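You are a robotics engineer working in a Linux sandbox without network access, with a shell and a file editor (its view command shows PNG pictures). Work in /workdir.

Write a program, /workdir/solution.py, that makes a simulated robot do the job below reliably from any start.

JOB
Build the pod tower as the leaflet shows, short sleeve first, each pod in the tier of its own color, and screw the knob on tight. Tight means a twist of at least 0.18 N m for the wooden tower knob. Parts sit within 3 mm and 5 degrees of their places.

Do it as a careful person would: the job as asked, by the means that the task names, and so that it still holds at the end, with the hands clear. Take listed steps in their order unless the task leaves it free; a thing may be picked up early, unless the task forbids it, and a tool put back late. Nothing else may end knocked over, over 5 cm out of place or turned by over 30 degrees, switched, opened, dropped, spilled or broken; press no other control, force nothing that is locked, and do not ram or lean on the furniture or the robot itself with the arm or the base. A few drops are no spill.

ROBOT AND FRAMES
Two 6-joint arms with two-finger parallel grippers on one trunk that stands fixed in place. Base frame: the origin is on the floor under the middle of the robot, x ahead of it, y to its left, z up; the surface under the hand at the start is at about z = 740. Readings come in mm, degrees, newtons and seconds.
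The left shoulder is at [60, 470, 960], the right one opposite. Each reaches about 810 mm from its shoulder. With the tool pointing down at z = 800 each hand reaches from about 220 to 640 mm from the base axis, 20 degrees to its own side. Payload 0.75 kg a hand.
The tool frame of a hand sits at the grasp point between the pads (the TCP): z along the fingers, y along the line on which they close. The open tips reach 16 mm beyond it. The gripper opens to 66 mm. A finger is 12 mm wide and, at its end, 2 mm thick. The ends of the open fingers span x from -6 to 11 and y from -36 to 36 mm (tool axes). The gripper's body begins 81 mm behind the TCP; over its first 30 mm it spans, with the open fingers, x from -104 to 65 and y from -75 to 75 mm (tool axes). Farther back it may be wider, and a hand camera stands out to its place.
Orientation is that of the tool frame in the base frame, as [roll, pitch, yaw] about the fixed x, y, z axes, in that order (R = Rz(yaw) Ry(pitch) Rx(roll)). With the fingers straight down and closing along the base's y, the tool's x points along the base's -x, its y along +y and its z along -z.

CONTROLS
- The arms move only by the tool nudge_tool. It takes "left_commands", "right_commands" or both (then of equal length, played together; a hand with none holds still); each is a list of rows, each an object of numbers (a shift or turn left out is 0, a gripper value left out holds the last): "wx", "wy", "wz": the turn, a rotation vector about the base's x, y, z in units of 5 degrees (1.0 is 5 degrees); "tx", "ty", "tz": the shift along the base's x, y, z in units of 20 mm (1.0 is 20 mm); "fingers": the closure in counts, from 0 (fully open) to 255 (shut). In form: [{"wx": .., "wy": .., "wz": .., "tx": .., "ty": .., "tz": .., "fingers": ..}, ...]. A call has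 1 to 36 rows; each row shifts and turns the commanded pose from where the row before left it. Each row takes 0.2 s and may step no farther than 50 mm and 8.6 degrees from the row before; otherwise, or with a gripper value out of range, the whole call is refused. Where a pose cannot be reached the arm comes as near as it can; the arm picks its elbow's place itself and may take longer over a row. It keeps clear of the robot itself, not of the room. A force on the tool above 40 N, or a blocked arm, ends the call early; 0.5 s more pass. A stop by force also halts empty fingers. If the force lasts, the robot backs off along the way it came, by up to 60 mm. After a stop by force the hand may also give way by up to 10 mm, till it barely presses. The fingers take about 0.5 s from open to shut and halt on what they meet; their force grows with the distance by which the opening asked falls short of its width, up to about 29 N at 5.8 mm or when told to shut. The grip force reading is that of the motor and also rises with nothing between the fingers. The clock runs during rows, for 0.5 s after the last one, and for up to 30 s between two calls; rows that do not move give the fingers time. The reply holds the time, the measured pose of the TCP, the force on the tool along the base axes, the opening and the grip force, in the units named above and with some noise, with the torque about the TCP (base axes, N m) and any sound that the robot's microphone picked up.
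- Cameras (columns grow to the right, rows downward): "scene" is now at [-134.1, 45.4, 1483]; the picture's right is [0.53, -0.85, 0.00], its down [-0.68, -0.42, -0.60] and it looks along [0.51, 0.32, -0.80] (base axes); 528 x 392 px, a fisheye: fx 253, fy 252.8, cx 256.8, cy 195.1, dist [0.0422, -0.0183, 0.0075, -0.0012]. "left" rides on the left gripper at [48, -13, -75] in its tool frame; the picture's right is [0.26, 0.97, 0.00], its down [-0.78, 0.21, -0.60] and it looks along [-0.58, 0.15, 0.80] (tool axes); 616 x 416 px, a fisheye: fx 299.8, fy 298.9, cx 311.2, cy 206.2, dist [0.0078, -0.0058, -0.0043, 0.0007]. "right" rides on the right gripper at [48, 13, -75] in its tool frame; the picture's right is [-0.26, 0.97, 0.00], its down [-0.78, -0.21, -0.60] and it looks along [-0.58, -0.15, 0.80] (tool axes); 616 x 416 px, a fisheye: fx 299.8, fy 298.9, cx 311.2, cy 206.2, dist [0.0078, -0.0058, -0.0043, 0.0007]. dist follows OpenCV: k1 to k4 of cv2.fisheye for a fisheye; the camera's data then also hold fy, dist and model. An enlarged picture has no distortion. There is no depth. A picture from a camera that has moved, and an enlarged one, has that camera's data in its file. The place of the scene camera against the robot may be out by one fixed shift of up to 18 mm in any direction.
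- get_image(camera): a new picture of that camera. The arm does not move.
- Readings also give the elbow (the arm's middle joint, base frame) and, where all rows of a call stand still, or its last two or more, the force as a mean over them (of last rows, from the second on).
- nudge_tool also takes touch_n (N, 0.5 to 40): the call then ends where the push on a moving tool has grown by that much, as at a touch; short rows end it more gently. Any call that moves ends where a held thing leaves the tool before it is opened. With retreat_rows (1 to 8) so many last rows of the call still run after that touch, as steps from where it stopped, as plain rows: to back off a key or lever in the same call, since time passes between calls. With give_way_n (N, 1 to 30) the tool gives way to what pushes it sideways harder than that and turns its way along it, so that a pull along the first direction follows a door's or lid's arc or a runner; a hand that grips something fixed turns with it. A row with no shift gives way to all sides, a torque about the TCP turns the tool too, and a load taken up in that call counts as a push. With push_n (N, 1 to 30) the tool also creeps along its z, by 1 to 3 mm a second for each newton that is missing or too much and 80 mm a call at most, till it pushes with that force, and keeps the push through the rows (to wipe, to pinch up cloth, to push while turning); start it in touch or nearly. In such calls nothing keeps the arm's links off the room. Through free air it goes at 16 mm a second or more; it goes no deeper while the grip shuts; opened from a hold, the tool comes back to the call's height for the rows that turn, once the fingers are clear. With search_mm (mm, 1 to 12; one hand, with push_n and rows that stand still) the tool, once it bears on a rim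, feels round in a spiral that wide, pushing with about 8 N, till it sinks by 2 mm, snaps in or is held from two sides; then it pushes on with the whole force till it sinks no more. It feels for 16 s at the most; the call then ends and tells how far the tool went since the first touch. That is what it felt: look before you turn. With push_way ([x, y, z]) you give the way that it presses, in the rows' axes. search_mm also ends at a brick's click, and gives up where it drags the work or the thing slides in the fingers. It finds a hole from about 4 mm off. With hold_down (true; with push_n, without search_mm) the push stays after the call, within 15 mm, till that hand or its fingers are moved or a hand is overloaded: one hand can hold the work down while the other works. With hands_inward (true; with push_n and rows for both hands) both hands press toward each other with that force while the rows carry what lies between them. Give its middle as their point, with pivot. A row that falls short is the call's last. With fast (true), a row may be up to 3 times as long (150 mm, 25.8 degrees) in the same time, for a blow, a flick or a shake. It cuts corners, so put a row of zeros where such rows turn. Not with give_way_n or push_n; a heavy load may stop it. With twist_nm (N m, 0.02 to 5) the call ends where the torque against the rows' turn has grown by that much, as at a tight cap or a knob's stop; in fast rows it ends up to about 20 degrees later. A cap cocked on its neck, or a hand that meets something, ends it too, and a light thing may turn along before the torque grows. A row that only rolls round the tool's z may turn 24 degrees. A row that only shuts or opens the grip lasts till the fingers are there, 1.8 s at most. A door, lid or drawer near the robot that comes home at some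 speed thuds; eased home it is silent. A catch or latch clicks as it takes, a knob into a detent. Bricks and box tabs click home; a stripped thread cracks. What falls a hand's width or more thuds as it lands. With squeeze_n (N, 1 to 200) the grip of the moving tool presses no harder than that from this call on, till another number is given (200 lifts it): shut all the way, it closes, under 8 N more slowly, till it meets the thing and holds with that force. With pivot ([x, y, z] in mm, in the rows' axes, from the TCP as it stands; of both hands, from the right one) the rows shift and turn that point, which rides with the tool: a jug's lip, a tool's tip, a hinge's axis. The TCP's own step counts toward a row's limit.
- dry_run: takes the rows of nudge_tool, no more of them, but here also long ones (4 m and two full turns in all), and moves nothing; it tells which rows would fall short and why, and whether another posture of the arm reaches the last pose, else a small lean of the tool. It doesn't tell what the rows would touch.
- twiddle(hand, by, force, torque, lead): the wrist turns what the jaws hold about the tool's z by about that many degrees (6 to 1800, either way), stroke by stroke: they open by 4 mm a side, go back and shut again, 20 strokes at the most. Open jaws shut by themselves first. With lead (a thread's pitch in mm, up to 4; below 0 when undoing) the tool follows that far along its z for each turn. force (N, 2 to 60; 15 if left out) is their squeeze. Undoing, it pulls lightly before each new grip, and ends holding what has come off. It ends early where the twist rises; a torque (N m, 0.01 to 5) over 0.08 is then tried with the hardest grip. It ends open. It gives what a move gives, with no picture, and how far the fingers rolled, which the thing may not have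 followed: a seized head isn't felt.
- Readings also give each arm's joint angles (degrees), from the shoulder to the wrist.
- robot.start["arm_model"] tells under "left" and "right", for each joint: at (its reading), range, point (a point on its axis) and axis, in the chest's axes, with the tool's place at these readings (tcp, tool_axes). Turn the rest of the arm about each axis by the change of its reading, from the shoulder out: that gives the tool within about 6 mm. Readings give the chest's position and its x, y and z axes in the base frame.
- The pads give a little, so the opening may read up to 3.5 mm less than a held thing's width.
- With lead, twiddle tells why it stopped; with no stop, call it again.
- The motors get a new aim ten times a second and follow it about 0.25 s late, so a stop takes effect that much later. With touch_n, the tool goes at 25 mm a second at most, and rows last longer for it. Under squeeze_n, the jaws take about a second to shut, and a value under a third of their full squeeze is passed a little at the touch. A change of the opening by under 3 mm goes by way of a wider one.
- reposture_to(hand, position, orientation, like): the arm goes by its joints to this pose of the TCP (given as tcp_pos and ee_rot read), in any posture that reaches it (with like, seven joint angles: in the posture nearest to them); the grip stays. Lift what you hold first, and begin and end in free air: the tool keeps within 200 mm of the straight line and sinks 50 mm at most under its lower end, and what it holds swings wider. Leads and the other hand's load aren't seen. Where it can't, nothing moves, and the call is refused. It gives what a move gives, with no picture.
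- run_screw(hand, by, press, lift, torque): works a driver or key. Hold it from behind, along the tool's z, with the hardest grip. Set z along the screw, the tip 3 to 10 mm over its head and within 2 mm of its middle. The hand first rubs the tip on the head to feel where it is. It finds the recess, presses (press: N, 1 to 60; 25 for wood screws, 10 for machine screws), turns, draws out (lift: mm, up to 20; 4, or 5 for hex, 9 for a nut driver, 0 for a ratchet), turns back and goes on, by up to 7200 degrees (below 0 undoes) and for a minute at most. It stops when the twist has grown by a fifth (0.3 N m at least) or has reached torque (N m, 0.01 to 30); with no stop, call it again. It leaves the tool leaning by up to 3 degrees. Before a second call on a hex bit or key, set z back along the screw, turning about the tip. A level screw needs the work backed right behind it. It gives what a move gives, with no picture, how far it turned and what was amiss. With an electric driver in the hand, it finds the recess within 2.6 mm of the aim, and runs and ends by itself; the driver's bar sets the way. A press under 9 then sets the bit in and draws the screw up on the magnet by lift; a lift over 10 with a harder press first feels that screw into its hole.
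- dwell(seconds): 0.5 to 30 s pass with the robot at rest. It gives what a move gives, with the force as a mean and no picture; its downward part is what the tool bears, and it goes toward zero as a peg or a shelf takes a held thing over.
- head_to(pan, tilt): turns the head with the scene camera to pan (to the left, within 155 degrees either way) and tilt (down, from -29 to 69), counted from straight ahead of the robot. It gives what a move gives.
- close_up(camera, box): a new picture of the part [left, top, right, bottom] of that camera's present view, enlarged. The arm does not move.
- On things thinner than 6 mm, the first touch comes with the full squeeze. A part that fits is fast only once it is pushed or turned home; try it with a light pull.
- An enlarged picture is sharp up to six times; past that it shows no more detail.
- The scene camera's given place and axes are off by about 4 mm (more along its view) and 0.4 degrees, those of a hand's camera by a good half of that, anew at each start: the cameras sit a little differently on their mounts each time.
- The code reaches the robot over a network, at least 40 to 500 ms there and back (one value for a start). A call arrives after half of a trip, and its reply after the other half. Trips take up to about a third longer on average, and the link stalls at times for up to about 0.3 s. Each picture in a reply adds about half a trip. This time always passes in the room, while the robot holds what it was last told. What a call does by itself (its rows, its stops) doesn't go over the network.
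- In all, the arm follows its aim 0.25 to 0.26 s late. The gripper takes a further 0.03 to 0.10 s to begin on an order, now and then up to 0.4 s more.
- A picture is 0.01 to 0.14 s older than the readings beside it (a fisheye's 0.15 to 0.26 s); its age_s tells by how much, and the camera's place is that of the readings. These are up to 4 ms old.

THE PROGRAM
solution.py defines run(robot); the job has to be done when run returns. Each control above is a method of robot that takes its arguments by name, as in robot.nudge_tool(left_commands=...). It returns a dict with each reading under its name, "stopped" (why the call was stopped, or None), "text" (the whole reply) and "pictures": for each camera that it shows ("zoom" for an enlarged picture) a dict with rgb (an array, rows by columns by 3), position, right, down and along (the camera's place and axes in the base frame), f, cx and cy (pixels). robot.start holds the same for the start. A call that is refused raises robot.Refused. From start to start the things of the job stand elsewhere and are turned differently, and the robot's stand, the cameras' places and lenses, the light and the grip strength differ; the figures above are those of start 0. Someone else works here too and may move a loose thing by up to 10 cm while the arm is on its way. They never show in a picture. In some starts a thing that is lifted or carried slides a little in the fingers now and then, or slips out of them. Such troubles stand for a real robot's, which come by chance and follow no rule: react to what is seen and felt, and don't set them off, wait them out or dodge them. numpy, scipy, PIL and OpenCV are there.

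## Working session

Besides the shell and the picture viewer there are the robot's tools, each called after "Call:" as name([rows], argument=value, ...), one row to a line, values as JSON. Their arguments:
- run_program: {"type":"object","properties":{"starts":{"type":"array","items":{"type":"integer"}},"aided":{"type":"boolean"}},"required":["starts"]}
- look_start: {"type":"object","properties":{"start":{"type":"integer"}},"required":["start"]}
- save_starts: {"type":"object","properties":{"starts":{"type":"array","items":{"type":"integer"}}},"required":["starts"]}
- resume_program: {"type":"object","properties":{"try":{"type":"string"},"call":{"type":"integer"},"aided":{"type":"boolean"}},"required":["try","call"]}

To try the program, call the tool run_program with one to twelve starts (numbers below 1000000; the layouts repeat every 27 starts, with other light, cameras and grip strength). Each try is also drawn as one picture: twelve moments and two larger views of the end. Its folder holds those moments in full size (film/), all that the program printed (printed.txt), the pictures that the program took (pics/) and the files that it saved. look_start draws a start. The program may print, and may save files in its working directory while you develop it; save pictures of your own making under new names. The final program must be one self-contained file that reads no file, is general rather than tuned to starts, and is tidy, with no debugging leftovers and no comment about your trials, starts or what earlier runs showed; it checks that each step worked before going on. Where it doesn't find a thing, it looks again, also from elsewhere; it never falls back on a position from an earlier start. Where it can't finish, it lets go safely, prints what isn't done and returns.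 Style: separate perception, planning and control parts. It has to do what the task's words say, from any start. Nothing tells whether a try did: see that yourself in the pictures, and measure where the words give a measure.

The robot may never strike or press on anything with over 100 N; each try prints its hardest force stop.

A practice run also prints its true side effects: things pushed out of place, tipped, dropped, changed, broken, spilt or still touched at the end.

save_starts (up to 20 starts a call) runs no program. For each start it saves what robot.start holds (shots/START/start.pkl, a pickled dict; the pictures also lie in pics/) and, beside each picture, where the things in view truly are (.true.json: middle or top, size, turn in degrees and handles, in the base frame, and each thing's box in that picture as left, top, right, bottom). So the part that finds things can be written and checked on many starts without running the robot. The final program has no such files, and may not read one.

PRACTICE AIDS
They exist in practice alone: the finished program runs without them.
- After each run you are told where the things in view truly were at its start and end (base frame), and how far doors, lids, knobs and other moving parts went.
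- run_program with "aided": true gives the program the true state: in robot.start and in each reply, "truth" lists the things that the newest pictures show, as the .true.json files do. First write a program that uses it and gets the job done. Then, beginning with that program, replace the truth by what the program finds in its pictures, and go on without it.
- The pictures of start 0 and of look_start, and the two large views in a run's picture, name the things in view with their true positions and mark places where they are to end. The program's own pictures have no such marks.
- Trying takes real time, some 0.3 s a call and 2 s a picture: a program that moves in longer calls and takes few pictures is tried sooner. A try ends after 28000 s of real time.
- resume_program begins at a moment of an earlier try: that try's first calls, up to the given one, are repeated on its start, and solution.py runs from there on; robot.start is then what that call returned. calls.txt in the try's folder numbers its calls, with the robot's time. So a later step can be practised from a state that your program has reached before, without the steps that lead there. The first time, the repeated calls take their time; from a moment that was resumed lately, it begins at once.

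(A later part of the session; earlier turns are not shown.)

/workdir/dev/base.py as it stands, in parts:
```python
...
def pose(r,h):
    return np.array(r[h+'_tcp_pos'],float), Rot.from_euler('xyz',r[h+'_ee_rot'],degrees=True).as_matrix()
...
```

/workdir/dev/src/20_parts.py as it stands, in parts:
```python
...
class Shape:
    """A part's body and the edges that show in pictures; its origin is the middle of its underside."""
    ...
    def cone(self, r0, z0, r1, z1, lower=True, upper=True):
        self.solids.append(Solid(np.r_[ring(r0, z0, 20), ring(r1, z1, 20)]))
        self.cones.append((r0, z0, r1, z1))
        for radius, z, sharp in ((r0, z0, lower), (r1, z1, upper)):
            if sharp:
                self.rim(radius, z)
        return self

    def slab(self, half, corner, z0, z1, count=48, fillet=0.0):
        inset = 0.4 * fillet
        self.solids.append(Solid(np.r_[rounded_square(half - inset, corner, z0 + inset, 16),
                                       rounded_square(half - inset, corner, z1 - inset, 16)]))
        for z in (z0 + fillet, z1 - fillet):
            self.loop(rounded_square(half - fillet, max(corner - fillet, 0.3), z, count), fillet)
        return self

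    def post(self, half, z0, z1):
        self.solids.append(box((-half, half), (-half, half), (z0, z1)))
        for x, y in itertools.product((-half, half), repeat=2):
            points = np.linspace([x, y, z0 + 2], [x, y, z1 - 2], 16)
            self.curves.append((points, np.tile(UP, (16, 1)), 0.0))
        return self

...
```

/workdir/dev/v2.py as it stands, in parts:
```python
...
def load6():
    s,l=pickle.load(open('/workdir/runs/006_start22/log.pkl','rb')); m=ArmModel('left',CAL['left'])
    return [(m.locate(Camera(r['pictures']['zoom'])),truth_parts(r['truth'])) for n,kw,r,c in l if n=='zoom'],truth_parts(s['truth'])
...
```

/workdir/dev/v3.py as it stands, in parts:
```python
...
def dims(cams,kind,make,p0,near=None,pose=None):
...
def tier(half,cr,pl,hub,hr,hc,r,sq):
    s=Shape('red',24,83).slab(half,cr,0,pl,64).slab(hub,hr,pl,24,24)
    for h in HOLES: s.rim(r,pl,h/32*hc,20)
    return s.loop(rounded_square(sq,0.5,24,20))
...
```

```bash
cd /workdir/dev; cat lib.py cal22.py x3.py x4.py v1.py v2.py v3.py
```

```text
import glob,pickle,sys,time
for f in sorted(glob.glob('/workdir/dev/src/*.py')): exec(compile(open(f).read(),f,'exec'))
np.set_printoptions(precision=2,suppress=True,linewidth=200)

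import pickle
np.set_printoptions(precision=2,suppress=True,linewidth=200)
CAL={'left':[0.99,-0.43,0.36,-3,0.89,-0.39, 5.07,-2.98,-0.35,0.18,0.23,1.05,0.36,-2.98,-0.17,-0.16,0],
     'right':[-0.4,-0.19,-0.16,1.44,0.99,-3.73,2.44,-0.6,-0.33,-0.01,0.38,-2.84,0.24,4.33,0.07,0.08,-0.06]}
def arms(robot):
    A={h:Arm(robot,h) for h in HANDS}
    for h in HANDS: A[h].model=ArmModel(h,CAL[h])
    return A
def thing(r,name,i=0):
    return [t for t in r['truth'] if t['name']==name][i]
LOG=[]
def snap(robot,a,name,zoom=None,save=True):
    r=robot.get_image(camera=a.hand) if zoom is None else robot.close_up(camera=a.hand,box=zoom)
    p=list(r['pictures'].values())[0]; LOG.append((name,a.hand,p,r.get('truth')))
    cv2.imwrite(name+'.png',p['rgb'][...,::-1]); pickle.dump(LOG,open('log.pkl','wb')); return r
def scene(robot,name,box=None):
    r=robot.get_image(camera='scene') if box is None else robot.close_up(camera='scene',box=box)
    p=list(r['pictures'].values())[0]; LOG.append((name,'scene',p,r.get('truth')))
    cv2.imwrite(name+'.png',p['rgb'][...,::-1]); pickle.dump(LOG,open('log.pkl','wb')); return r
def st(a,tag):
    r=a.reply; h=a.hand
    print(tag,a.tool.p,'F',r.get(h+'_mean force',r[h+'_ft_force']),'T',r[h+'_ft_torque'],'w',a.opening,r[h+'_gripper_force'],r['stopped'] or '',*[f'{k}:{v}' for k,v in r.items() if not k.startswith(('left_','right_','chest','head','truth','pictures','text','stopped','arm_model','left ','right ')) and k!='t'])
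def tr(robot,*names):
    r=robot.get_image(camera='scene')
    for t in r['truth']:
        if any(n in t['name'] for n in names): print('   truth',t['name'],t['centre'],t['yaw'],t['tilt'],t['foot_top_z'])
    return r
def az(a,p): return heading(np.r_[p[:2],0]-SHOULDER[a.hand])
def over(a,g,z=960):
    if a.tool.p[2]<z-10: a.line(Pose([*a.tool.p[:2],z],a.tool.R),150) or a.line(Pose(a.tool.p+[0,0,z-a.tool.p[2]]-60*unit(np.r_[(a.tool.p-SHOULDER[a.hand])[:2],0]),a.tool.R),150)
    a.swing(a.model.joints(Pose([*g.p[:2],z],g.R)))
def pick(a,p,azim,tilt,width,z=900,sq=200):
    g=Pose(p,tool_axes(azim,tilt)); over(a,g,z); a.fingers(min(66,width+16))
    a.line(g.shifted([0,0,22])); a.line(g.shifted([0,0,5]),40); a.settle(g); st(a,'pre')
    a.fingers(0,squeeze_n=sq); st(a,'grip'); held=a.tool
    a.line(g.shifted([0,0,60])); return Pose(g.p,g.R),held
def put(a,p,azim,tilt,width,z=900):
    g=Pose(p,tool_axes(azim,tilt)); over(a,g,z)
    a.line(g.shifted([0,0,10])); a.line(g.shifted([0,0,-2]),20,contact=True); a.follow([a.q]); st(a,'put')
    a.fingers(min(66,width+16)); a.line(g.shifted([0,0,60]))
def where(robot,name,near=None):
    r=robot.get_image(camera='scene'); c=[t for t in r['truth'] if t['name']==name]
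    if near is not None: c.sort(key=lambda t:norm(np.array(t['centre'][:2])-near))
    return np.array(c[0]['centre']),c[0]['yaw']
def thread(robot,a,xy,azim,tilt,z0,zs,tag):
    "z0: TCP height at which the part's bottom is at the post's tip"
    g=Pose([*xy,z0+4],tool_axes(azim,tilt)); print('q',a.model.joints(g))
    over(a,g,z0+30)
    for dz in (12,8,4,0): a.step(g.shifted([0,0,dz]))
    a.settle(g); st(a,'hover'); snap(robot,a,tag+'0'); snap(robot,a,tag+'0z',[208,108,408,308])
    for z in zs:
        a.line(Pose([*xy,z],g.R),30,contact=True); st(a,'to %d'%z)
    snap(robot,a,tag+'1'); a.follow([a.q])
def run(robot):
    A=arms(robot); b=A['right']
    A['right'].swing(A['right'].model.joints(Pose([300,-520,1060],TOOL_DOWN)))
    robot.head_to(pan=0,tilt=45)
    a=A['left']
    for p,to,w,t in (([390,130,788],[470,430],21,10),([357,75,757],[280,420],28,0),([433,24,772],[450,520],34,10)):
        pick(a,p,az(a,p),t,w,860); put(a,[*to,p[2]],az(a,to),t,w,860)
    R=tool_axes(-12,48); g=Pose([549,51,815],R)
    over(a,Pose([470,68,960],R)); a.fingers(36)
    a.line(g.shifted(-60*rz(-12)[:,0])); a.line(g,40); a.settle(g)
    a.fingers(0)
    g=Pose([420,80,817],tool_axes(-12,48))
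    a.line(g,40,contact=True)
    a.follow([a.q]); a.fingers(36); a.line(a.tool.shifted(-40*rz(-12)[:,0]+[0,0,40]),40); over(a,Pose([300,300,0],TOOL_DOWN))
    xy=where(robot,'pod tower foot')[0][:2]
    p=[*where(robot,'brass ferrule')[0][:2],757.5]
    pick(a,p,az(a,p),0,28,900)
    z0=909+17.5
    thread(robot,a,xy,az(a,xy),0,z0,[z0-4,z0-12,z0-23],'f')
    a.fingers(44); a.line(a.tool.shifted([0,0,50])); tr(robot,'foot','ferr')
    p=[*where(robot,'wooden tower knob')[0][:2],772]
    pick(a,p,az(a,p),0,34,950)
    z0=909+32
    thread(robot,a,xy,az(a,xy),0,z0,[z0-2,z0-5],'k'); tr(robot,'knob')
    xy=where(robot,'pod tower foot')[0][:2]; z=z0-5
    for i in range(14):
        q=a.q.copy(); s=-1
        n=int(abs(-160-q[5])/8)+1
        path=[np.r_[q[:5],r] for r in np.linspace(q[5],-160,n+1)[1:]]
        for k,pq in enumerate(path):
            t=a.model.tool(pq); path[k]=a.model.joints(t.shifted([0,0,-3-k/n]))
        ok=a.follow(path,contact=True,twist_nm=0.2); st(a,'turn'); print(a.q); tr(robot,'knob','foot')
        if not ok:
            print(a.reply['text'])
            for k in range(8):
                a.follow([a.q+[0,0,0,0,0,-1.0-k]],contact=True,rest=2); st(a,'more'); print(a.q); tr(robot,'knob','foot')
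            break
        a.follow([a.q]); z=a.tool.p[2]; a.fingers(46)
        q=a.q.copy(); a.follow([np.r_[q[:5],r] for r in np.linspace(q[5],160,41)[1:]]); st(a,'back')
        xy=where(robot,'pod tower foot')[0][:2]; z=where(robot,'wooden tower knob')[0][2]+15
        g=Pose([*xy,z],tool_axes(az(a,xy),0,-160)); a.settle(g); a.fingers(0); st(a,'regrip')
    a.follow([a.q]);a.fingers(46); tr(robot,'knob','foot')
def run(robot):
    A={h:Arm(robot,h) for h in HANDS}
    for h in HANDS:
        A[h].swing(inverse(h,Pose([280,540*SIDE[h],1080],tool_axes(0,0))),300)
    robot.head_to(pan=0,tilt=48)
    r=robot.get_image(camera='scene'); out=[(r['pictures']['scene'],r['truth'])]; c=Camera(out[0][0])
    for y in (-480,-160,160,480):
        u,v=c.project([470,y,760]); r=robot.close_up(camera='scene',box=[int(u-66),int(v-66),int(u-66)+132,int(v-66)+132]); out.append((r['pictures']['zoom'],r['truth']))
    pickle.dump(out,open('survey.pkl','wb'))
exec(open('/workdir/dev/lib.py').read())
def mosaic(cams):
    X,Y=np.meshgrid(np.arange(900,150,-1.),np.arange(750,-750,-1.),indexing='ij'); P=np.stack([X,Y,np.full_like(X,740)],-1)
    out=np.zeros(X.shape+(3,),np.uint8); best=np.full(X.shape,-1e9)
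    for i,c in enumerate(cams):
        uv=c.project(P).astype(np.float32); m=np.minimum(uv,c.size-1-uv).min(-1) if i else np.zeros(X.shape)
        im=cv2.remap(c.rgb,uv[...,0],uv[...,1],cv2.INTER_LINEAR); t=m>best; out[t]=im[t]; best[t]=m[t]
    return out
for s in range(10):
    d=pickle.load(open(f'/workdir/runs/020_start{s}/survey.pkl','rb')); cams=[Camera(p) for p,t in d]
    print(s,[c.told.p-cams[0].told.p for c in cams[1:]],[norm(turn_of(c.told.R@cams[0].told.R.T)).round(2) for c in cams[1:]],cams[1].focal,cams[1].centre)
    cv2.imwrite(f'/tmp/m{s}.png',mosaic(cams)[...,::-1])
exec(open('/workdir/dev/lib.py').read()); exec(open('/workdir/dev/cal22.py').read())
NM={'pod tower foot':'foot','short spacer sleeve':'short sleeve','long spacer sleeve':'long sleeve','red tower tier':'red tier','green tower tier':'green tier','dark roast pod':'red pod','decaf pod':'green pod','brass ferrule':'ferrule','wooden tower knob':'knob'}
def truth_parts(tr): return [(NM[t['name']],Pose([*t['centre'][:2],t['foot_top_z'][0]],rz(t['yaw']))) for t in tr if t['name'] in NM]
def draw(im,cam,shape,pose,col=(255,255,0),k=1):
    P,T=shape.edges(pose.to_local(cam.pose.p)); W=pose.to_world(P); ok=cam.pose.to_local(W)[:,2]>10
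    for u in cam.project(W[ok]): cv2.circle(im,tuple((np.clip((u+0.5)*k-0.5,-1e4,1e4)*16).astype(int).tolist()),16,col,-1,cv2.LINE_AA,4)
def load6():
    s,l=pickle.load(open('/workdir/runs/006_start22/log.pkl','rb')); m=ArmModel('left',CAL['left'])
    return [(m.locate(Camera(r['pictures']['zoom'])),truth_parts(r['truth'])) for n,kw,r,c in l if n=='zoom'],truth_parts(s['truth'])
if __name__=='__main__':
    L,parts=load6()
    for i,(cam,_) in enumerate(L):
        im=cam.rgb.copy()
        for k,p in parts: draw(im,cam,SHAPES[k],p)
        cv2.imwrite(f'/tmp/o{i}.png',im[...,::-1])
exec(open('/workdir/dev/v2.py').read().split("if __name__")[0])
from scipy.optimize import minimize
L,_=load6()
def logv(run):
    out={}
    for name,h,p,tr in pickle.load(open(f'/workdir/runs/{run}/log.pkl','rb')):
        out[name]=ArmModel(h,CAL[h]).locate(Camera(p))
    return out
def dims(cams,kind,make,p0,near=None,pose=None):
    part=[];p=np.array(p0,float)
    for c,tr in cams:
        cand=[q for k,q in tr if k==kind]; q=min(cand,key=lambda q:norm(c.project(q.p+[0,0,10])-c.size/2)); part.append((View(c),q))
    for it,reach in enumerate((2.5,2,1.5,1,.8,.6,.6,.6)):
        sh=make(*p); A=[];b=[];info=[]
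        for i,(v,q) in enumerate(part):
            m,ql,n=v.fit([Part(kind,q,sh)],q,[2,2,1,.3,.3,2],(reach,reach)); q=m@q; part[i]=(v,q); info.append((round(ql,2),n,m.to_world(q.p)-q.p))
            P,px,nr,sc=v.edges([Part(kind,q,sh)]); off,cl=v.nearest_edges(px,nr,reach*sc+1)
            cols=[]
            for k in range(len(p)):
                p2=p.copy(); p2[k]+=0.05; s2=make(*p2); s2.solids=[]; s2.hides=lambda P,e:np.zeros(len(P),bool)
                W=q.to_world(s2.edges(q.to_local(v.camera.pose.p))[0]); j=norm(W[None]-P[:,None]).argmin(1)
                cols.append(((v.camera.project(W[j])-px)*nr).sum(1)/sc/0.05*(norm(W[j]-P)<0.2))
            Jp=np.zeros((len(P),3*len(part)))
            for k in range(3): Jp[:,3*i+k]=((v.camera.project(P+0.01*np.eye(3)[k])-px)*nr).sum(1)/sc/0.01
            w=cl/(1+(off/sc/(0.4*reach))**2); A.append(np.c_[np.array(cols).T,Jp]*w[:,None]); b.append(off/sc*w)
        A=np.concatenate(A);b=np.concatenate(b); d=np.linalg.solve(A.T@A+np.diag([0.3]*len(p)+[1]*3*len(part)),A.T@b); p+=d[:len(p)]
    print(kind,p,[(a,b) for a,b,c in info],[q.p for v,q in part])
    for i,(v,q) in enumerate(part):
        im=v.camera.rgb.copy(); draw(im,v.camera,make(*p),q); cv2.imwrite(f'/tmp/d_{kind[:5]}{i}.png'.replace(' ',''),im[...,::-1])
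def tier(half,cr,pl,hub,hr,hc,r,sq):
    s=Shape('red',24,83).slab(half,cr,0,pl,64).slab(hub,hr,pl,24,24)
    for h in HOLES: s.rim(r,pl,h/32*hc,20)
    return s.loop(rounded_square(sq,0.5,24,20))
dims([L[5],L[6],L[4]],'red tier',tier,[61,10,5,9.5,3,33,19,5.2])
dims([L[4]],'green pod',lambda a,b,c,d,e:Shape('g',44,23).cone(a,0,b,c,upper=False).cone(d,c,23,44).rim(e,44),[15.5,19,28,23,11.7])
dims([L[3],L[1],L[8]],'knob',lambda a,b,c,d,e:Shape("wood",34,17).cone(a,0,e,b,upper=False).cone(17,b,17,c).cone(17,c,d,34,lower=False),[11,17,29,12,11])
dims([L[2],L[1]],'ferrule',lambda a,b,c:Shape("brass",12,14).cone(14,0.3,14,11.3,upper=False).rim(a,12).rim(b,12),[13.5,4,0])
dims([L[0]],'short sleeve',lambda a,b,c:Shape("steel",28,14).cone(a,0.3,a,27.7).rim(b,27.5),[10.3,7.2,0])
dims([L[1]],'long sleeve',lambda a,b,c:Shape("steel",54,14).cone(a,0.3,a,53.7).rim(b,53.5),[10.3,7.2,0])
dims([L[7],L[8],L[1]],'foot',lambda a,f,p,s,t:Shape("dark",169,87).slab(a,4,0,14,80,f).post(p,14,138).cone(s,143,s,t,lower=False),[62.5,3,4.5,3,168])
```

View /workdir/start0/pics/000_scene.png

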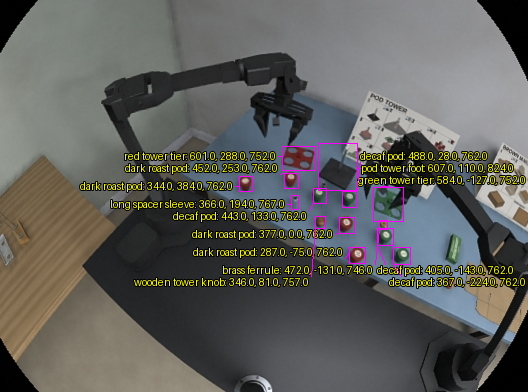

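```bash
cd /workdir; cat lst.py tile.py; python lst.py 0 22; cat dev/an1.py; ls runs; python dev/v1.py >/dev/null; ls /tmp/m?.png
```

```text
import json,pickle,glob,sys
for s in map(int,sys.argv[1:]):
    d=pickle.load(open(f'shots/{s}/start.pkl','rb'))
    th={}
    for c in ['scene','left','right']:
        for t in json.load(open(f'shots/{s}/pics/000_{c}.true.json'))['things']:
            th[(t['name'],tuple(t['centre']))]=t
    print('==',s,d['left_tcp_pos'],d['right_tcp_pos'],d['head pan, tilt'],d['pictures']['scene']['position'], d['arm_model']['left']['point'][1], d['chest position'])
    for k in sorted(th):
        t=th[k]; print('   ',t['name'],t['centre'],t['size'],t['yaw'],t['tilt'],t['foot_top_z'], {a:b for a,b in t.items() if a not in ('name','centre','size','yaw','tilt','foot_top_z','box')} or '')
import sys,cv2,numpy as np,os
out=sys.argv[1]; n=int(sys.argv[2]); W=int(sys.argv[3]); fs=sys.argv[4:]
ims=[]
for f in fs:
    im=cv2.imread(f); s=W/im.shape[1]; im=cv2.resize(im,None,fx=s,fy=s,interpolation=cv2.INTER_AREA if s<1 else cv2.INTER_CUBIC)[:, :W]
    cv2.putText(im,os.path.basename(f)[:-4],(4,14),0,0.5,(0,255,255),1); ims.append(im)
H=max(i.shape[0] for i in ims)
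ims=[cv2.copyMakeBorder(i,0,H-i.shape[0],0,W-i.shape[1],0) for i in ims]
while len(ims)%n: ims.append(ims[0]*0)
cv2.imwrite(out,np.vstack([np.hstack(ims[i:i+n]) for i in range(0,len(ims),n)]))
== 0 [325.7, 261.9, 1061.5] [348.6, -46.2, 983.6] [32.0, 52.8] [-134.1   45.4 1483. ] [60.0, 470.0, 0.0] [-0.2, 0.1, 959.9]
    brass ferrule [472.0, -131.0, 746.0] [28.0, 28.0, 12.0] 154.0 0 [740.0, 752.0] 
    dark roast pod [287.0, -75.0, 762.0] [46.0, 46.0, 44.0] -83.0 0 [740.0, 784.0] 
    dark roast pod [344.0, 384.0, 762.0] [46.0, 46.0, 44.0] 106.0 0 [740.0, 784.0] 
    dark roast pod [377.0, 0.0, 762.0] [46.0, 46.0, 44.0] -93.0 0 [740.0, 784.0] 
    dark roast pod [452.0, 253.0, 762.0] [46.0, 46.0, 44.0] 78.0 0 [740.0, 784.0] 
    decaf pod [367.0, -224.0, 762.0] [46.0, 46.0, 44.0] -61.0 0 [740.0, 784.0] 
    decaf pod [405.0, -143.0, 762.0] [46.0, 46.0, 44.0] -106.0 0 [740.0, 784.0] 
    decaf pod [443.0, 133.0, 762.0] [46.0, 46.0, 44.0] -41.0 0 [740.0, 784.0] 
    decaf pod [488.0, 28.0, 762.0] [46.0, 46.0, 44.0] 83.0 0 [740.0, 784.0] 
    green tower tier [584.0, -127.0, 752.0] [122.0, 122.0, 24.0] 7.0 0 [740.0, 764.0] 
    long spacer sleeve [366.0, 194.0, 767.0] [21.0, 21.0, 54.0] 67.0 0 [740.0, 794.0] 
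    pod tower foot [607.0, 110.0, 824.0] [125.0, 125.0, 169.0] -94.0 0 [740.0, 909.0] 
    red tower tier [601.0, 288.0, 752.0] [122.0, 122.0, 24.0] -167.0 0 [740.0, 764.0] 
    wooden tower knob [346.0, 81.0, 757.0] [34.0, 34.0, 34.0] -101.0 0 [740.0, 774.0] 
== 22 [396.7, 315.6, 1083.6] [348.8, -49.0, 958.4] [19.6, 43.7] [-116.4   32.3 1497.6] [60.0, 470.0, 0.0] [0.0, 0.1, 959.9]
    brass ferrule [357.0, 75.0, 746.0] [28.0, 28.0, 12.0] 13.0 0 [740.0, 752.0] 
    dark roast pod [296.0, 25.0, 762.0] [46.0, 46.0, 44.0] 87.0 0 [740.0, 784.0] 
    dark roast pod [370.0, 460.0, 762.0] [46.0, 46.0, 44.0] -122.0 0 [740.0, 784.0] 
    dark roast pod [410.0, -199.0, 762.0] [46.0, 46.0, 44.0] 163.0 0 [740.0, 784.0] 
    dark roast pod [423.0, 340.0, 762.0] [46.0, 46.0, 44.0] 176.0 0 [740.0, 784.0] 
    decaf pod [295.0, 153.0, 762.0] [46.0, 46.0, 44.0] -168.0 0 [740.0, 784.0] 
    decaf pod [311.0, -143.0, 762.0] [46.0, 46.0, 44.0] -65.0 0 [740.0, 784.0] 
    decaf pod [357.0, 239.0, 762.0] [46.0, 46.0, 44.0] -116.0 0 [740.0, 784.0] 
    decaf pod [439.0, -107.0, 762.0] [46.0, 46.0, 44.0] 122.0 0 [740.0, 784.0] 
    green tower tier [569.0, -173.0, 752.0] [122.0, 122.0, 24.0] -167.0 0 [740.0, 764.0] 
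    leaflet [768.0, 4.0, 873.0] [420.0, 193.0, 265.0] -86.0 0 [740.0, 1005.0] 
    long spacer sleeve [390.0, 130.0, 767.0] [21.0, 21.0, 54.0] 108.0 0 [740.0, 794.0] 
    pod tower foot [549.0, 51.0, 824.0] [125.0, 125.0, 169.0] 78.0 0 [740.0, 909.0] 
    red tower tier [549.0, 231.0, 752.0] [122.0, 122.0, 24.0] -90.0 0 [740.0, 764.0] 
    short spacer sleeve [288.0, 333.0, 754.0] [21.0, 21.0, 28.0] 109.0 0 [740.0, 768.0] 
    wooden tower knob [433.0, 24.0, 757.0] [34.0, 34.0, 34.0] -70.0 0 [740.0, 774.0] 
import sys; sys.path.insert(0,'/workdir/dev')
from base import *
np.set_printoptions(precision=2,suppress=True,linewidth=200)
def labels(rgb):
    im=cv2.GaussianBlur(rgb.astype(np.float32),(0,0),0.6)
    R,G,B=im[...,0],im[...,1],im[...,2]; S=R+G+B+10
    out=[]
    for name,m in (('dark roast pod',(R-G)/S>0.12),('decaf pod',(G-np.maximum(R,B))/S>0.035)):
        m=m.astype(np.uint8)
        cs,hi=cv2.findContours(m,cv2.RETR_CCOMP,cv2.CHAIN_APPROX_NONE)
        if hi is None: continue
        for c,hh in zip(cs,hi[0]):
            if hh[3]<0 or len(c)<14: continue
            mk=np.zeros(m.shape,np.uint8); cv2.drawContours(mk,[cv2.convexHull(c)],0,1,-1)
            col=np.percentile(im[mk>0],80,axis=0)
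            ring=(cv2.dilate(mk,np.ones((5,5)))>0)&(mk==0); rc=np.median(im[ring],axis=0)
            if col[2]>col[0]*1.08 or col.min()<rc.min()*1.6: continue
            ch=im.min(2); thr=(col.min()+rc.min())/2
            w=np.clip((ch-thr)/(col.min()-rc.min())*2+0.5,0,1)*(cv2.dilate(mk,np.ones((3,3)))>0)
            w[cv2.erode(mk,np.ones((5,5)))>0]=1
            ys,xs=np.nonzero(w); ww=w[ys,xs]
            out.append((name,np.array([xs@ww,ys@ww])/ww.sum(),ww.sum()))
    return out
def pnp(cam,pods):
    L=labels(cam.rgb); P=np.array([p[1] for p in pods]); 
    def pr(x,P): return cam.projc((P-cam.p-x[:3])@(rv(x[3:])@cam.R))
    uv=pr(np.zeros(6),P); best=None
    for l in L:
        for i,p in enumerate(pods):
            if p[0]!=l[0] or np.linalg.norm(uv[i]-l[1])>50: continue
            w=np.cross(cam.ray(l[1]),cam.ray(uv[i])); x=np.r_[0,0,0,w]; u2=pr(x,P)
            m=[(j,k[1]) for j,q in enumerate(pods) for k in L if k[0]==q[0] and np.linalg.norm(u2[j]-k[1])<25]
            if best is None or len(m)>len(best[0]): best=(m,x)
    if best is None or len(best[0])<2: return None
    m,x=best; idx=[a for a,b in m]; U=np.array([b for a,b in m])
    r=least_squares(lambda x:np.r_[(pr(x,P[idx])-U).ravel(),x[:3]*0.005],x)
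    return r.x,idx,U,np.sqrt((r.fun[:-3]**2).mean())
def load(run):
    s,l=pickle.load(open(f'/workdir/runs/{run}/log.pkl','rb'))
    pods=sorted({(t['name'],(t['centre'][0],t['centre'][1],784.)) for n,kw,r,c in l for t in r.get('truth',[]) if t['name'].endswith(' pod')})
    D=[]; qp={h:q6(s,h) for h in SH}
    for n,kw,r,c in l:
        if n=='move': last=r
        if n!='img': continue
        h=kw['cam']; cam=Cam(r['pictures'][h]); res=pnp(cam,pods)
        q=q6(last,h); dq=q-qp[h]; qp[h]=q
        D.append(dict(h=h,cam=cam,q=q,dq=dq,pose=pose(last,h),res=res,cmd=c[h]))
    return pods,D
if __name__=='__main__':
    pods,D=load(sys.argv[1])
    for d in D:
        if d['res'] is None or len(d['res'][1])<4: continue
        x,idx,U,e=d['res']; p,R=d['pose']; cam=d['cam']
        pt=cam.p+x[:3]+rv(x[3:])@(p-cam.p)
        print(d['h'],d['q'],len(idx),'%.2f'%e,'dTCP',pt-p,'rot',np.degrees(x[3:]),'tool',np.degrees(R.T@x[3:]))
002_start1
004_start22
005_start22
006_start22
007_start22
007_start49
008_start22
009_start22
010_start22
011_start22
012_start22
013_start22
014_start22
015_start22
016_start22
017_start22
018_start49
019_start49
020_start0
020_start1
020_start2
020_start3
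020_start4
020_start5
020_start6
020_start7
020_start8
020_start9
/tmp/m0.png
/tmp/m1.png
/tmp/m2.png
/tmp/m3.png
/tmp/m4.png
/tmp/m5.png
/tmp/m6.png
/tmp/m7.png
/tmp/m8.png
/tmp/m9.png
```

```bash
cd /workdir; python tile.py m1.png 1 1500 /tmp/m0.png /tmp/m1.png; python tile.py m2.png 2 750 /tmp/m2.png /tmp/m3.png /tmp/m4.png /tmp/m5.png /tmp/m6.png /tmp/m7.png /tmp/m8.png /tmp/m9.png; ls runs/020_start0 runs/020_start0/pics; cat runs/020_start0/calls.txt
```

```text
runs/020_start0:
calls.txt
film
film.png
pics
printed.txt
solution.py
survey.pkl

runs/020_start0/pics:
000_left.json
000_left.png
000_right.json
000_right.png
000_scene.json
000_scene.png
005_scene.json
005_scene.png
006_zoom.json
006_zoom.png
007_zoom.json
007_zoom.png
008_zoom.json
008_zoom.png
009_zoom.json
009_zoom.png
1 2.6 s nudge_tool
2 7.3 s nudge_tool
3 8.8 s head_to
4 8.9 s get_image
5 9.1 s close_up
6 9.4 s close_up
7 9.6 s close_up
8 9.8 s close_up
```

View /workdir/m1.png

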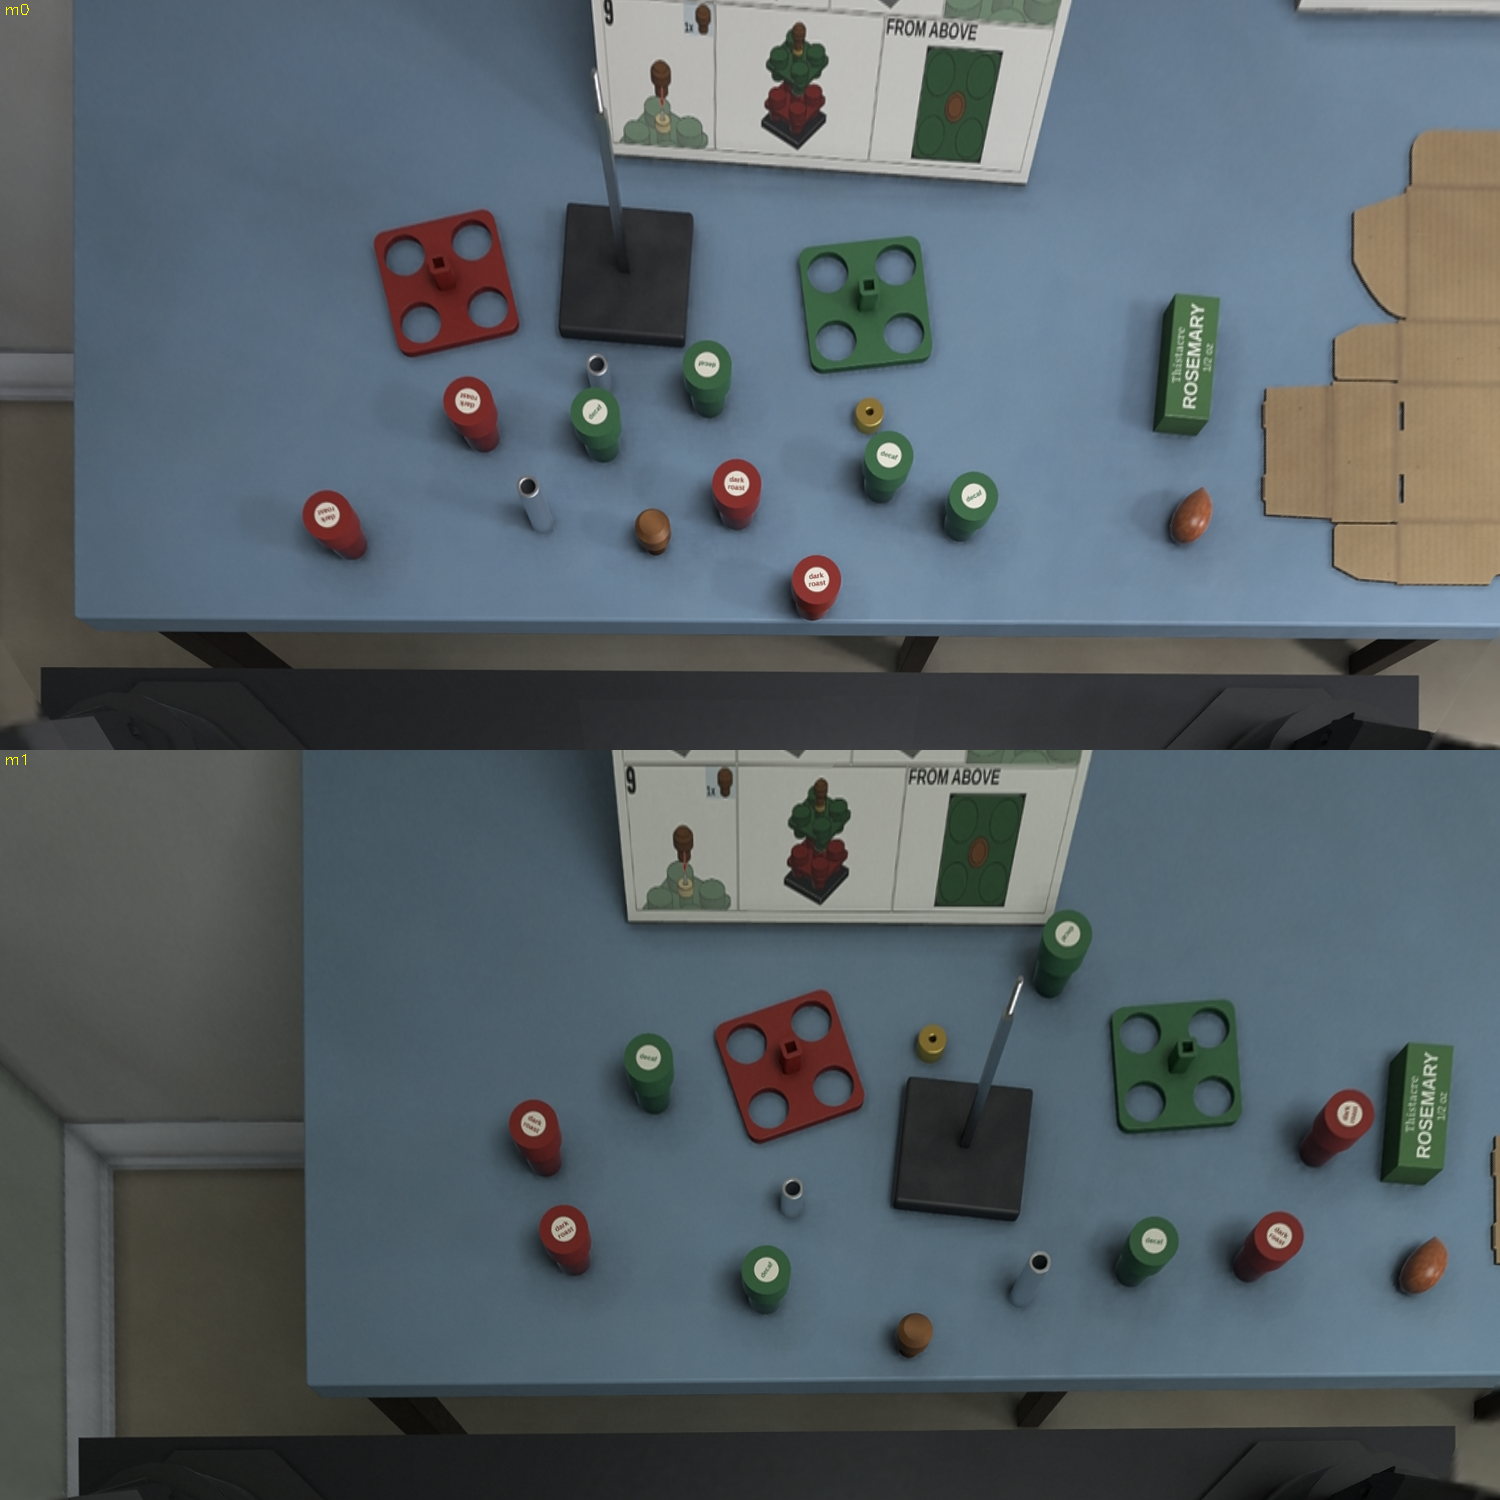

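View /workdir/m2.png

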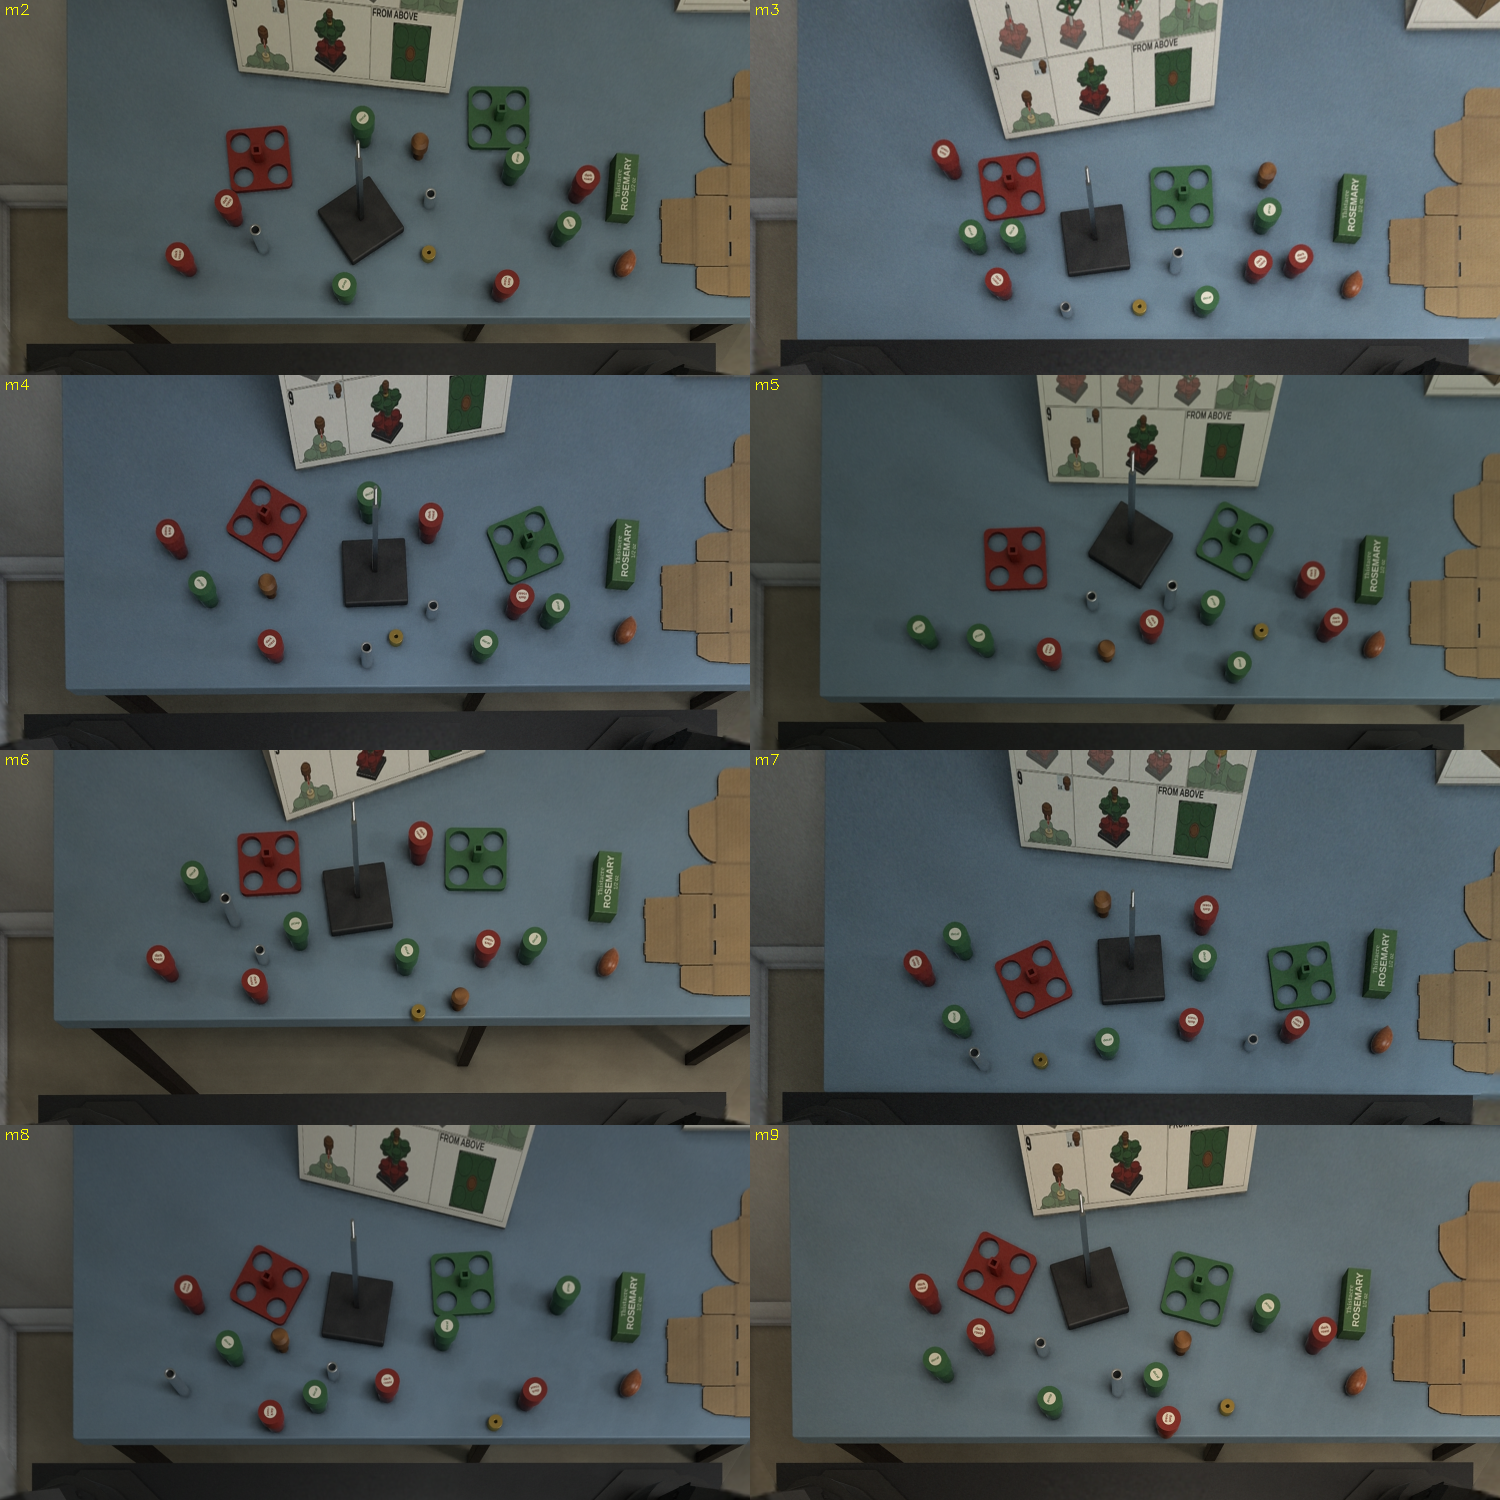

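```bash
cd /workdir; python - <<'E'
exec(open('/workdir/dev/v2.py').read().split("if __name__")[0])
L,parts=load6()
for i,(cam,_) in enumerate(L):
    cv2.imwrite(f'/tmp/o{i}.png',cam.rgb[...,::-1]); print(i,cam.pose.p,cam.focal,cam.size,[k for k,_ in _])
E
python tile.py m1.png 3 500 /tmp/o?.png
```

```text
0 [351.21 138.78 942.3 ] [1086.5 1086.5] [616 616] ['foot', 'short sleeve', 'red tier', 'red pod', 'red pod', 'red pod', 'red pod', 'long sleeve', 'green tier', 'green pod', 'green pod', 'green pod', 'green pod', 'ferrule', 'knob']
1 [260.6  228.52 866.12] [1081.4 1081.4] [616 616] ['foot', 'short sleeve', 'red tier', 'red pod', 'red pod', 'red pod', 'red pod', 'long sleeve', 'green tier', 'green pod', 'green pod', 'green pod', 'green pod', 'ferrule', 'knob']
2 [317.74  90.48 921.82] [1484.2 1484.2] [616 616] ['foot', 'short sleeve', 'red tier', 'red pod', 'red pod', 'red pod', 'red pod', 'long sleeve', 'green tier', 'green pod', 'green pod', 'green pod', 'green pod', 'ferrule', 'knob']
3 [310.66 130.67 844.69] [1254.6 1254.6] [616 616] ['foot', 'short sleeve', 'red tier', 'red pod', 'red pod', 'red pod', 'red pod', 'long sleeve', 'green tier', 'green pod', 'green pod', 'green pod', 'green pod', 'ferrule', 'knob']
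4 [217.2  320.41 879.74] [1048.5 1048.5] [616 616] ['foot', 'short sleeve', 'red tier', 'red pod', 'red pod', 'red pod', 'red pod', 'long sleeve', 'green tier', 'green pod', 'green pod', 'green pod', 'green pod', 'ferrule', 'knob']
5 [386.87 278.62 908.07] [581.3 581.3] [616 616] ['foot', 'short sleeve', 'red tier', 'red pod', 'red pod', 'red pod', 'red pod', 'long sleeve', 'green tier', 'green pod', 'green pod', 'green pod', 'green pod', 'ferrule', 'knob']
6 [386.77 278.62 908.07] [1763.2 1763.2] [616 616] ['foot', 'short sleeve', 'red tier', 'red pod', 'red pod', 'red pod', 'red pod', 'long sleeve', 'green tier', 'green pod', 'green pod', 'green pod', 'green pod', 'ferrule', 'knob']
7 [ 439.06  117.76 1019.85] [1455.9 1455.9] [616 616] ['foot', 'short sleeve', 'red tier', 'red pod', 'red pod', 'red pod', 'red pod', 'long sleeve', 'green tier', 'green pod', 'green pod', 'green pod', 'green pod', 'ferrule', 'knob']
8 [334.26 189.75 915.97] [517.8 517.8] [616 616] ['foot', 'short sleeve', 'red tier', 'red pod', 'red pod', 'red pod', 'red pod', 'long sleeve', 'green tier', 'green pod', 'green pod', 'green pod', 'green pod', 'ferrule', 'knob']
```

View /workdir/m1.png

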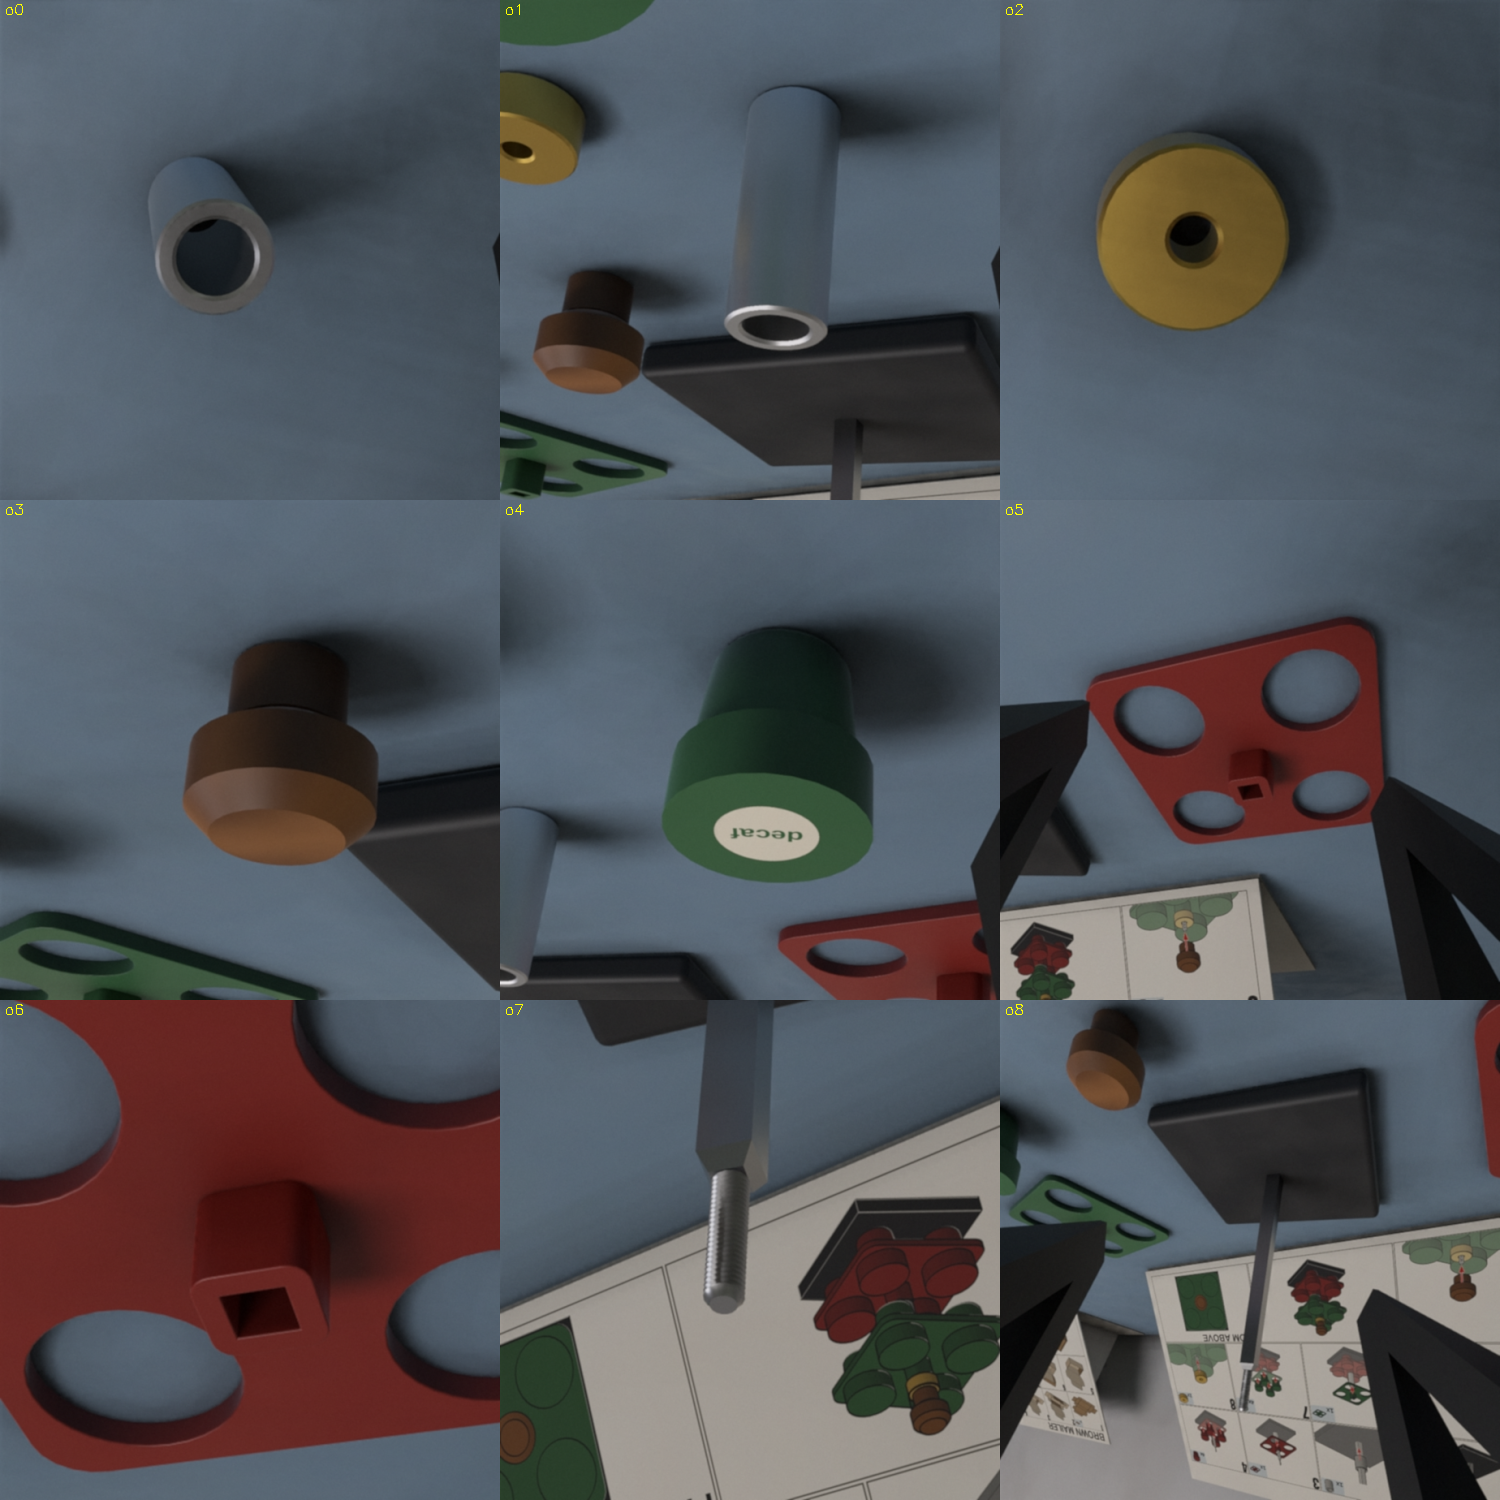

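```bash
cd /workdir; python - <<'E'
s=open('dev/v3.py').read()
head=s[:s.index('def tier(')]
exec(head)
dims([L[0],L[1]],'long sleeve',lambda a,b,c:Shape("steel",54,14).cone(a,0.3,a,53.7).rim(b,53.5),[10.3,7.2,0])
dims([L[7],L[8],L[1]],'foot',lambda a,f,p,s,t:Shape("dark",169,87).slab(a,4,0,14,80,f).post(p,14,138).cone(s,143,s,t,lower=False),[62.5,3,4.5,3,168])
E
python tile.py m1.png 3 500 /tmp/d_long*.png /tmp/d_foot*.png /tmp/d_knob0.png
```

```text
long sleeve [10.52  6.85  0.  ] [(np.float32(0.92), 108), (np.float32(0.91), 111)] [array([390.54, 129.5 , 739.92]), array([392.22, 129.72, 739.3 ])]
foot [ 62.2    2.23   4.43   2.82 168.51] [(np.float32(0.94), 79), (np.float32(0.85), 245), (np.float32(0.79), 117)] [array([547.91,  51.37, 740.37]), array([551.15,  51.31, 739.86]), array([550.87,  51.48, 739.19])]
```

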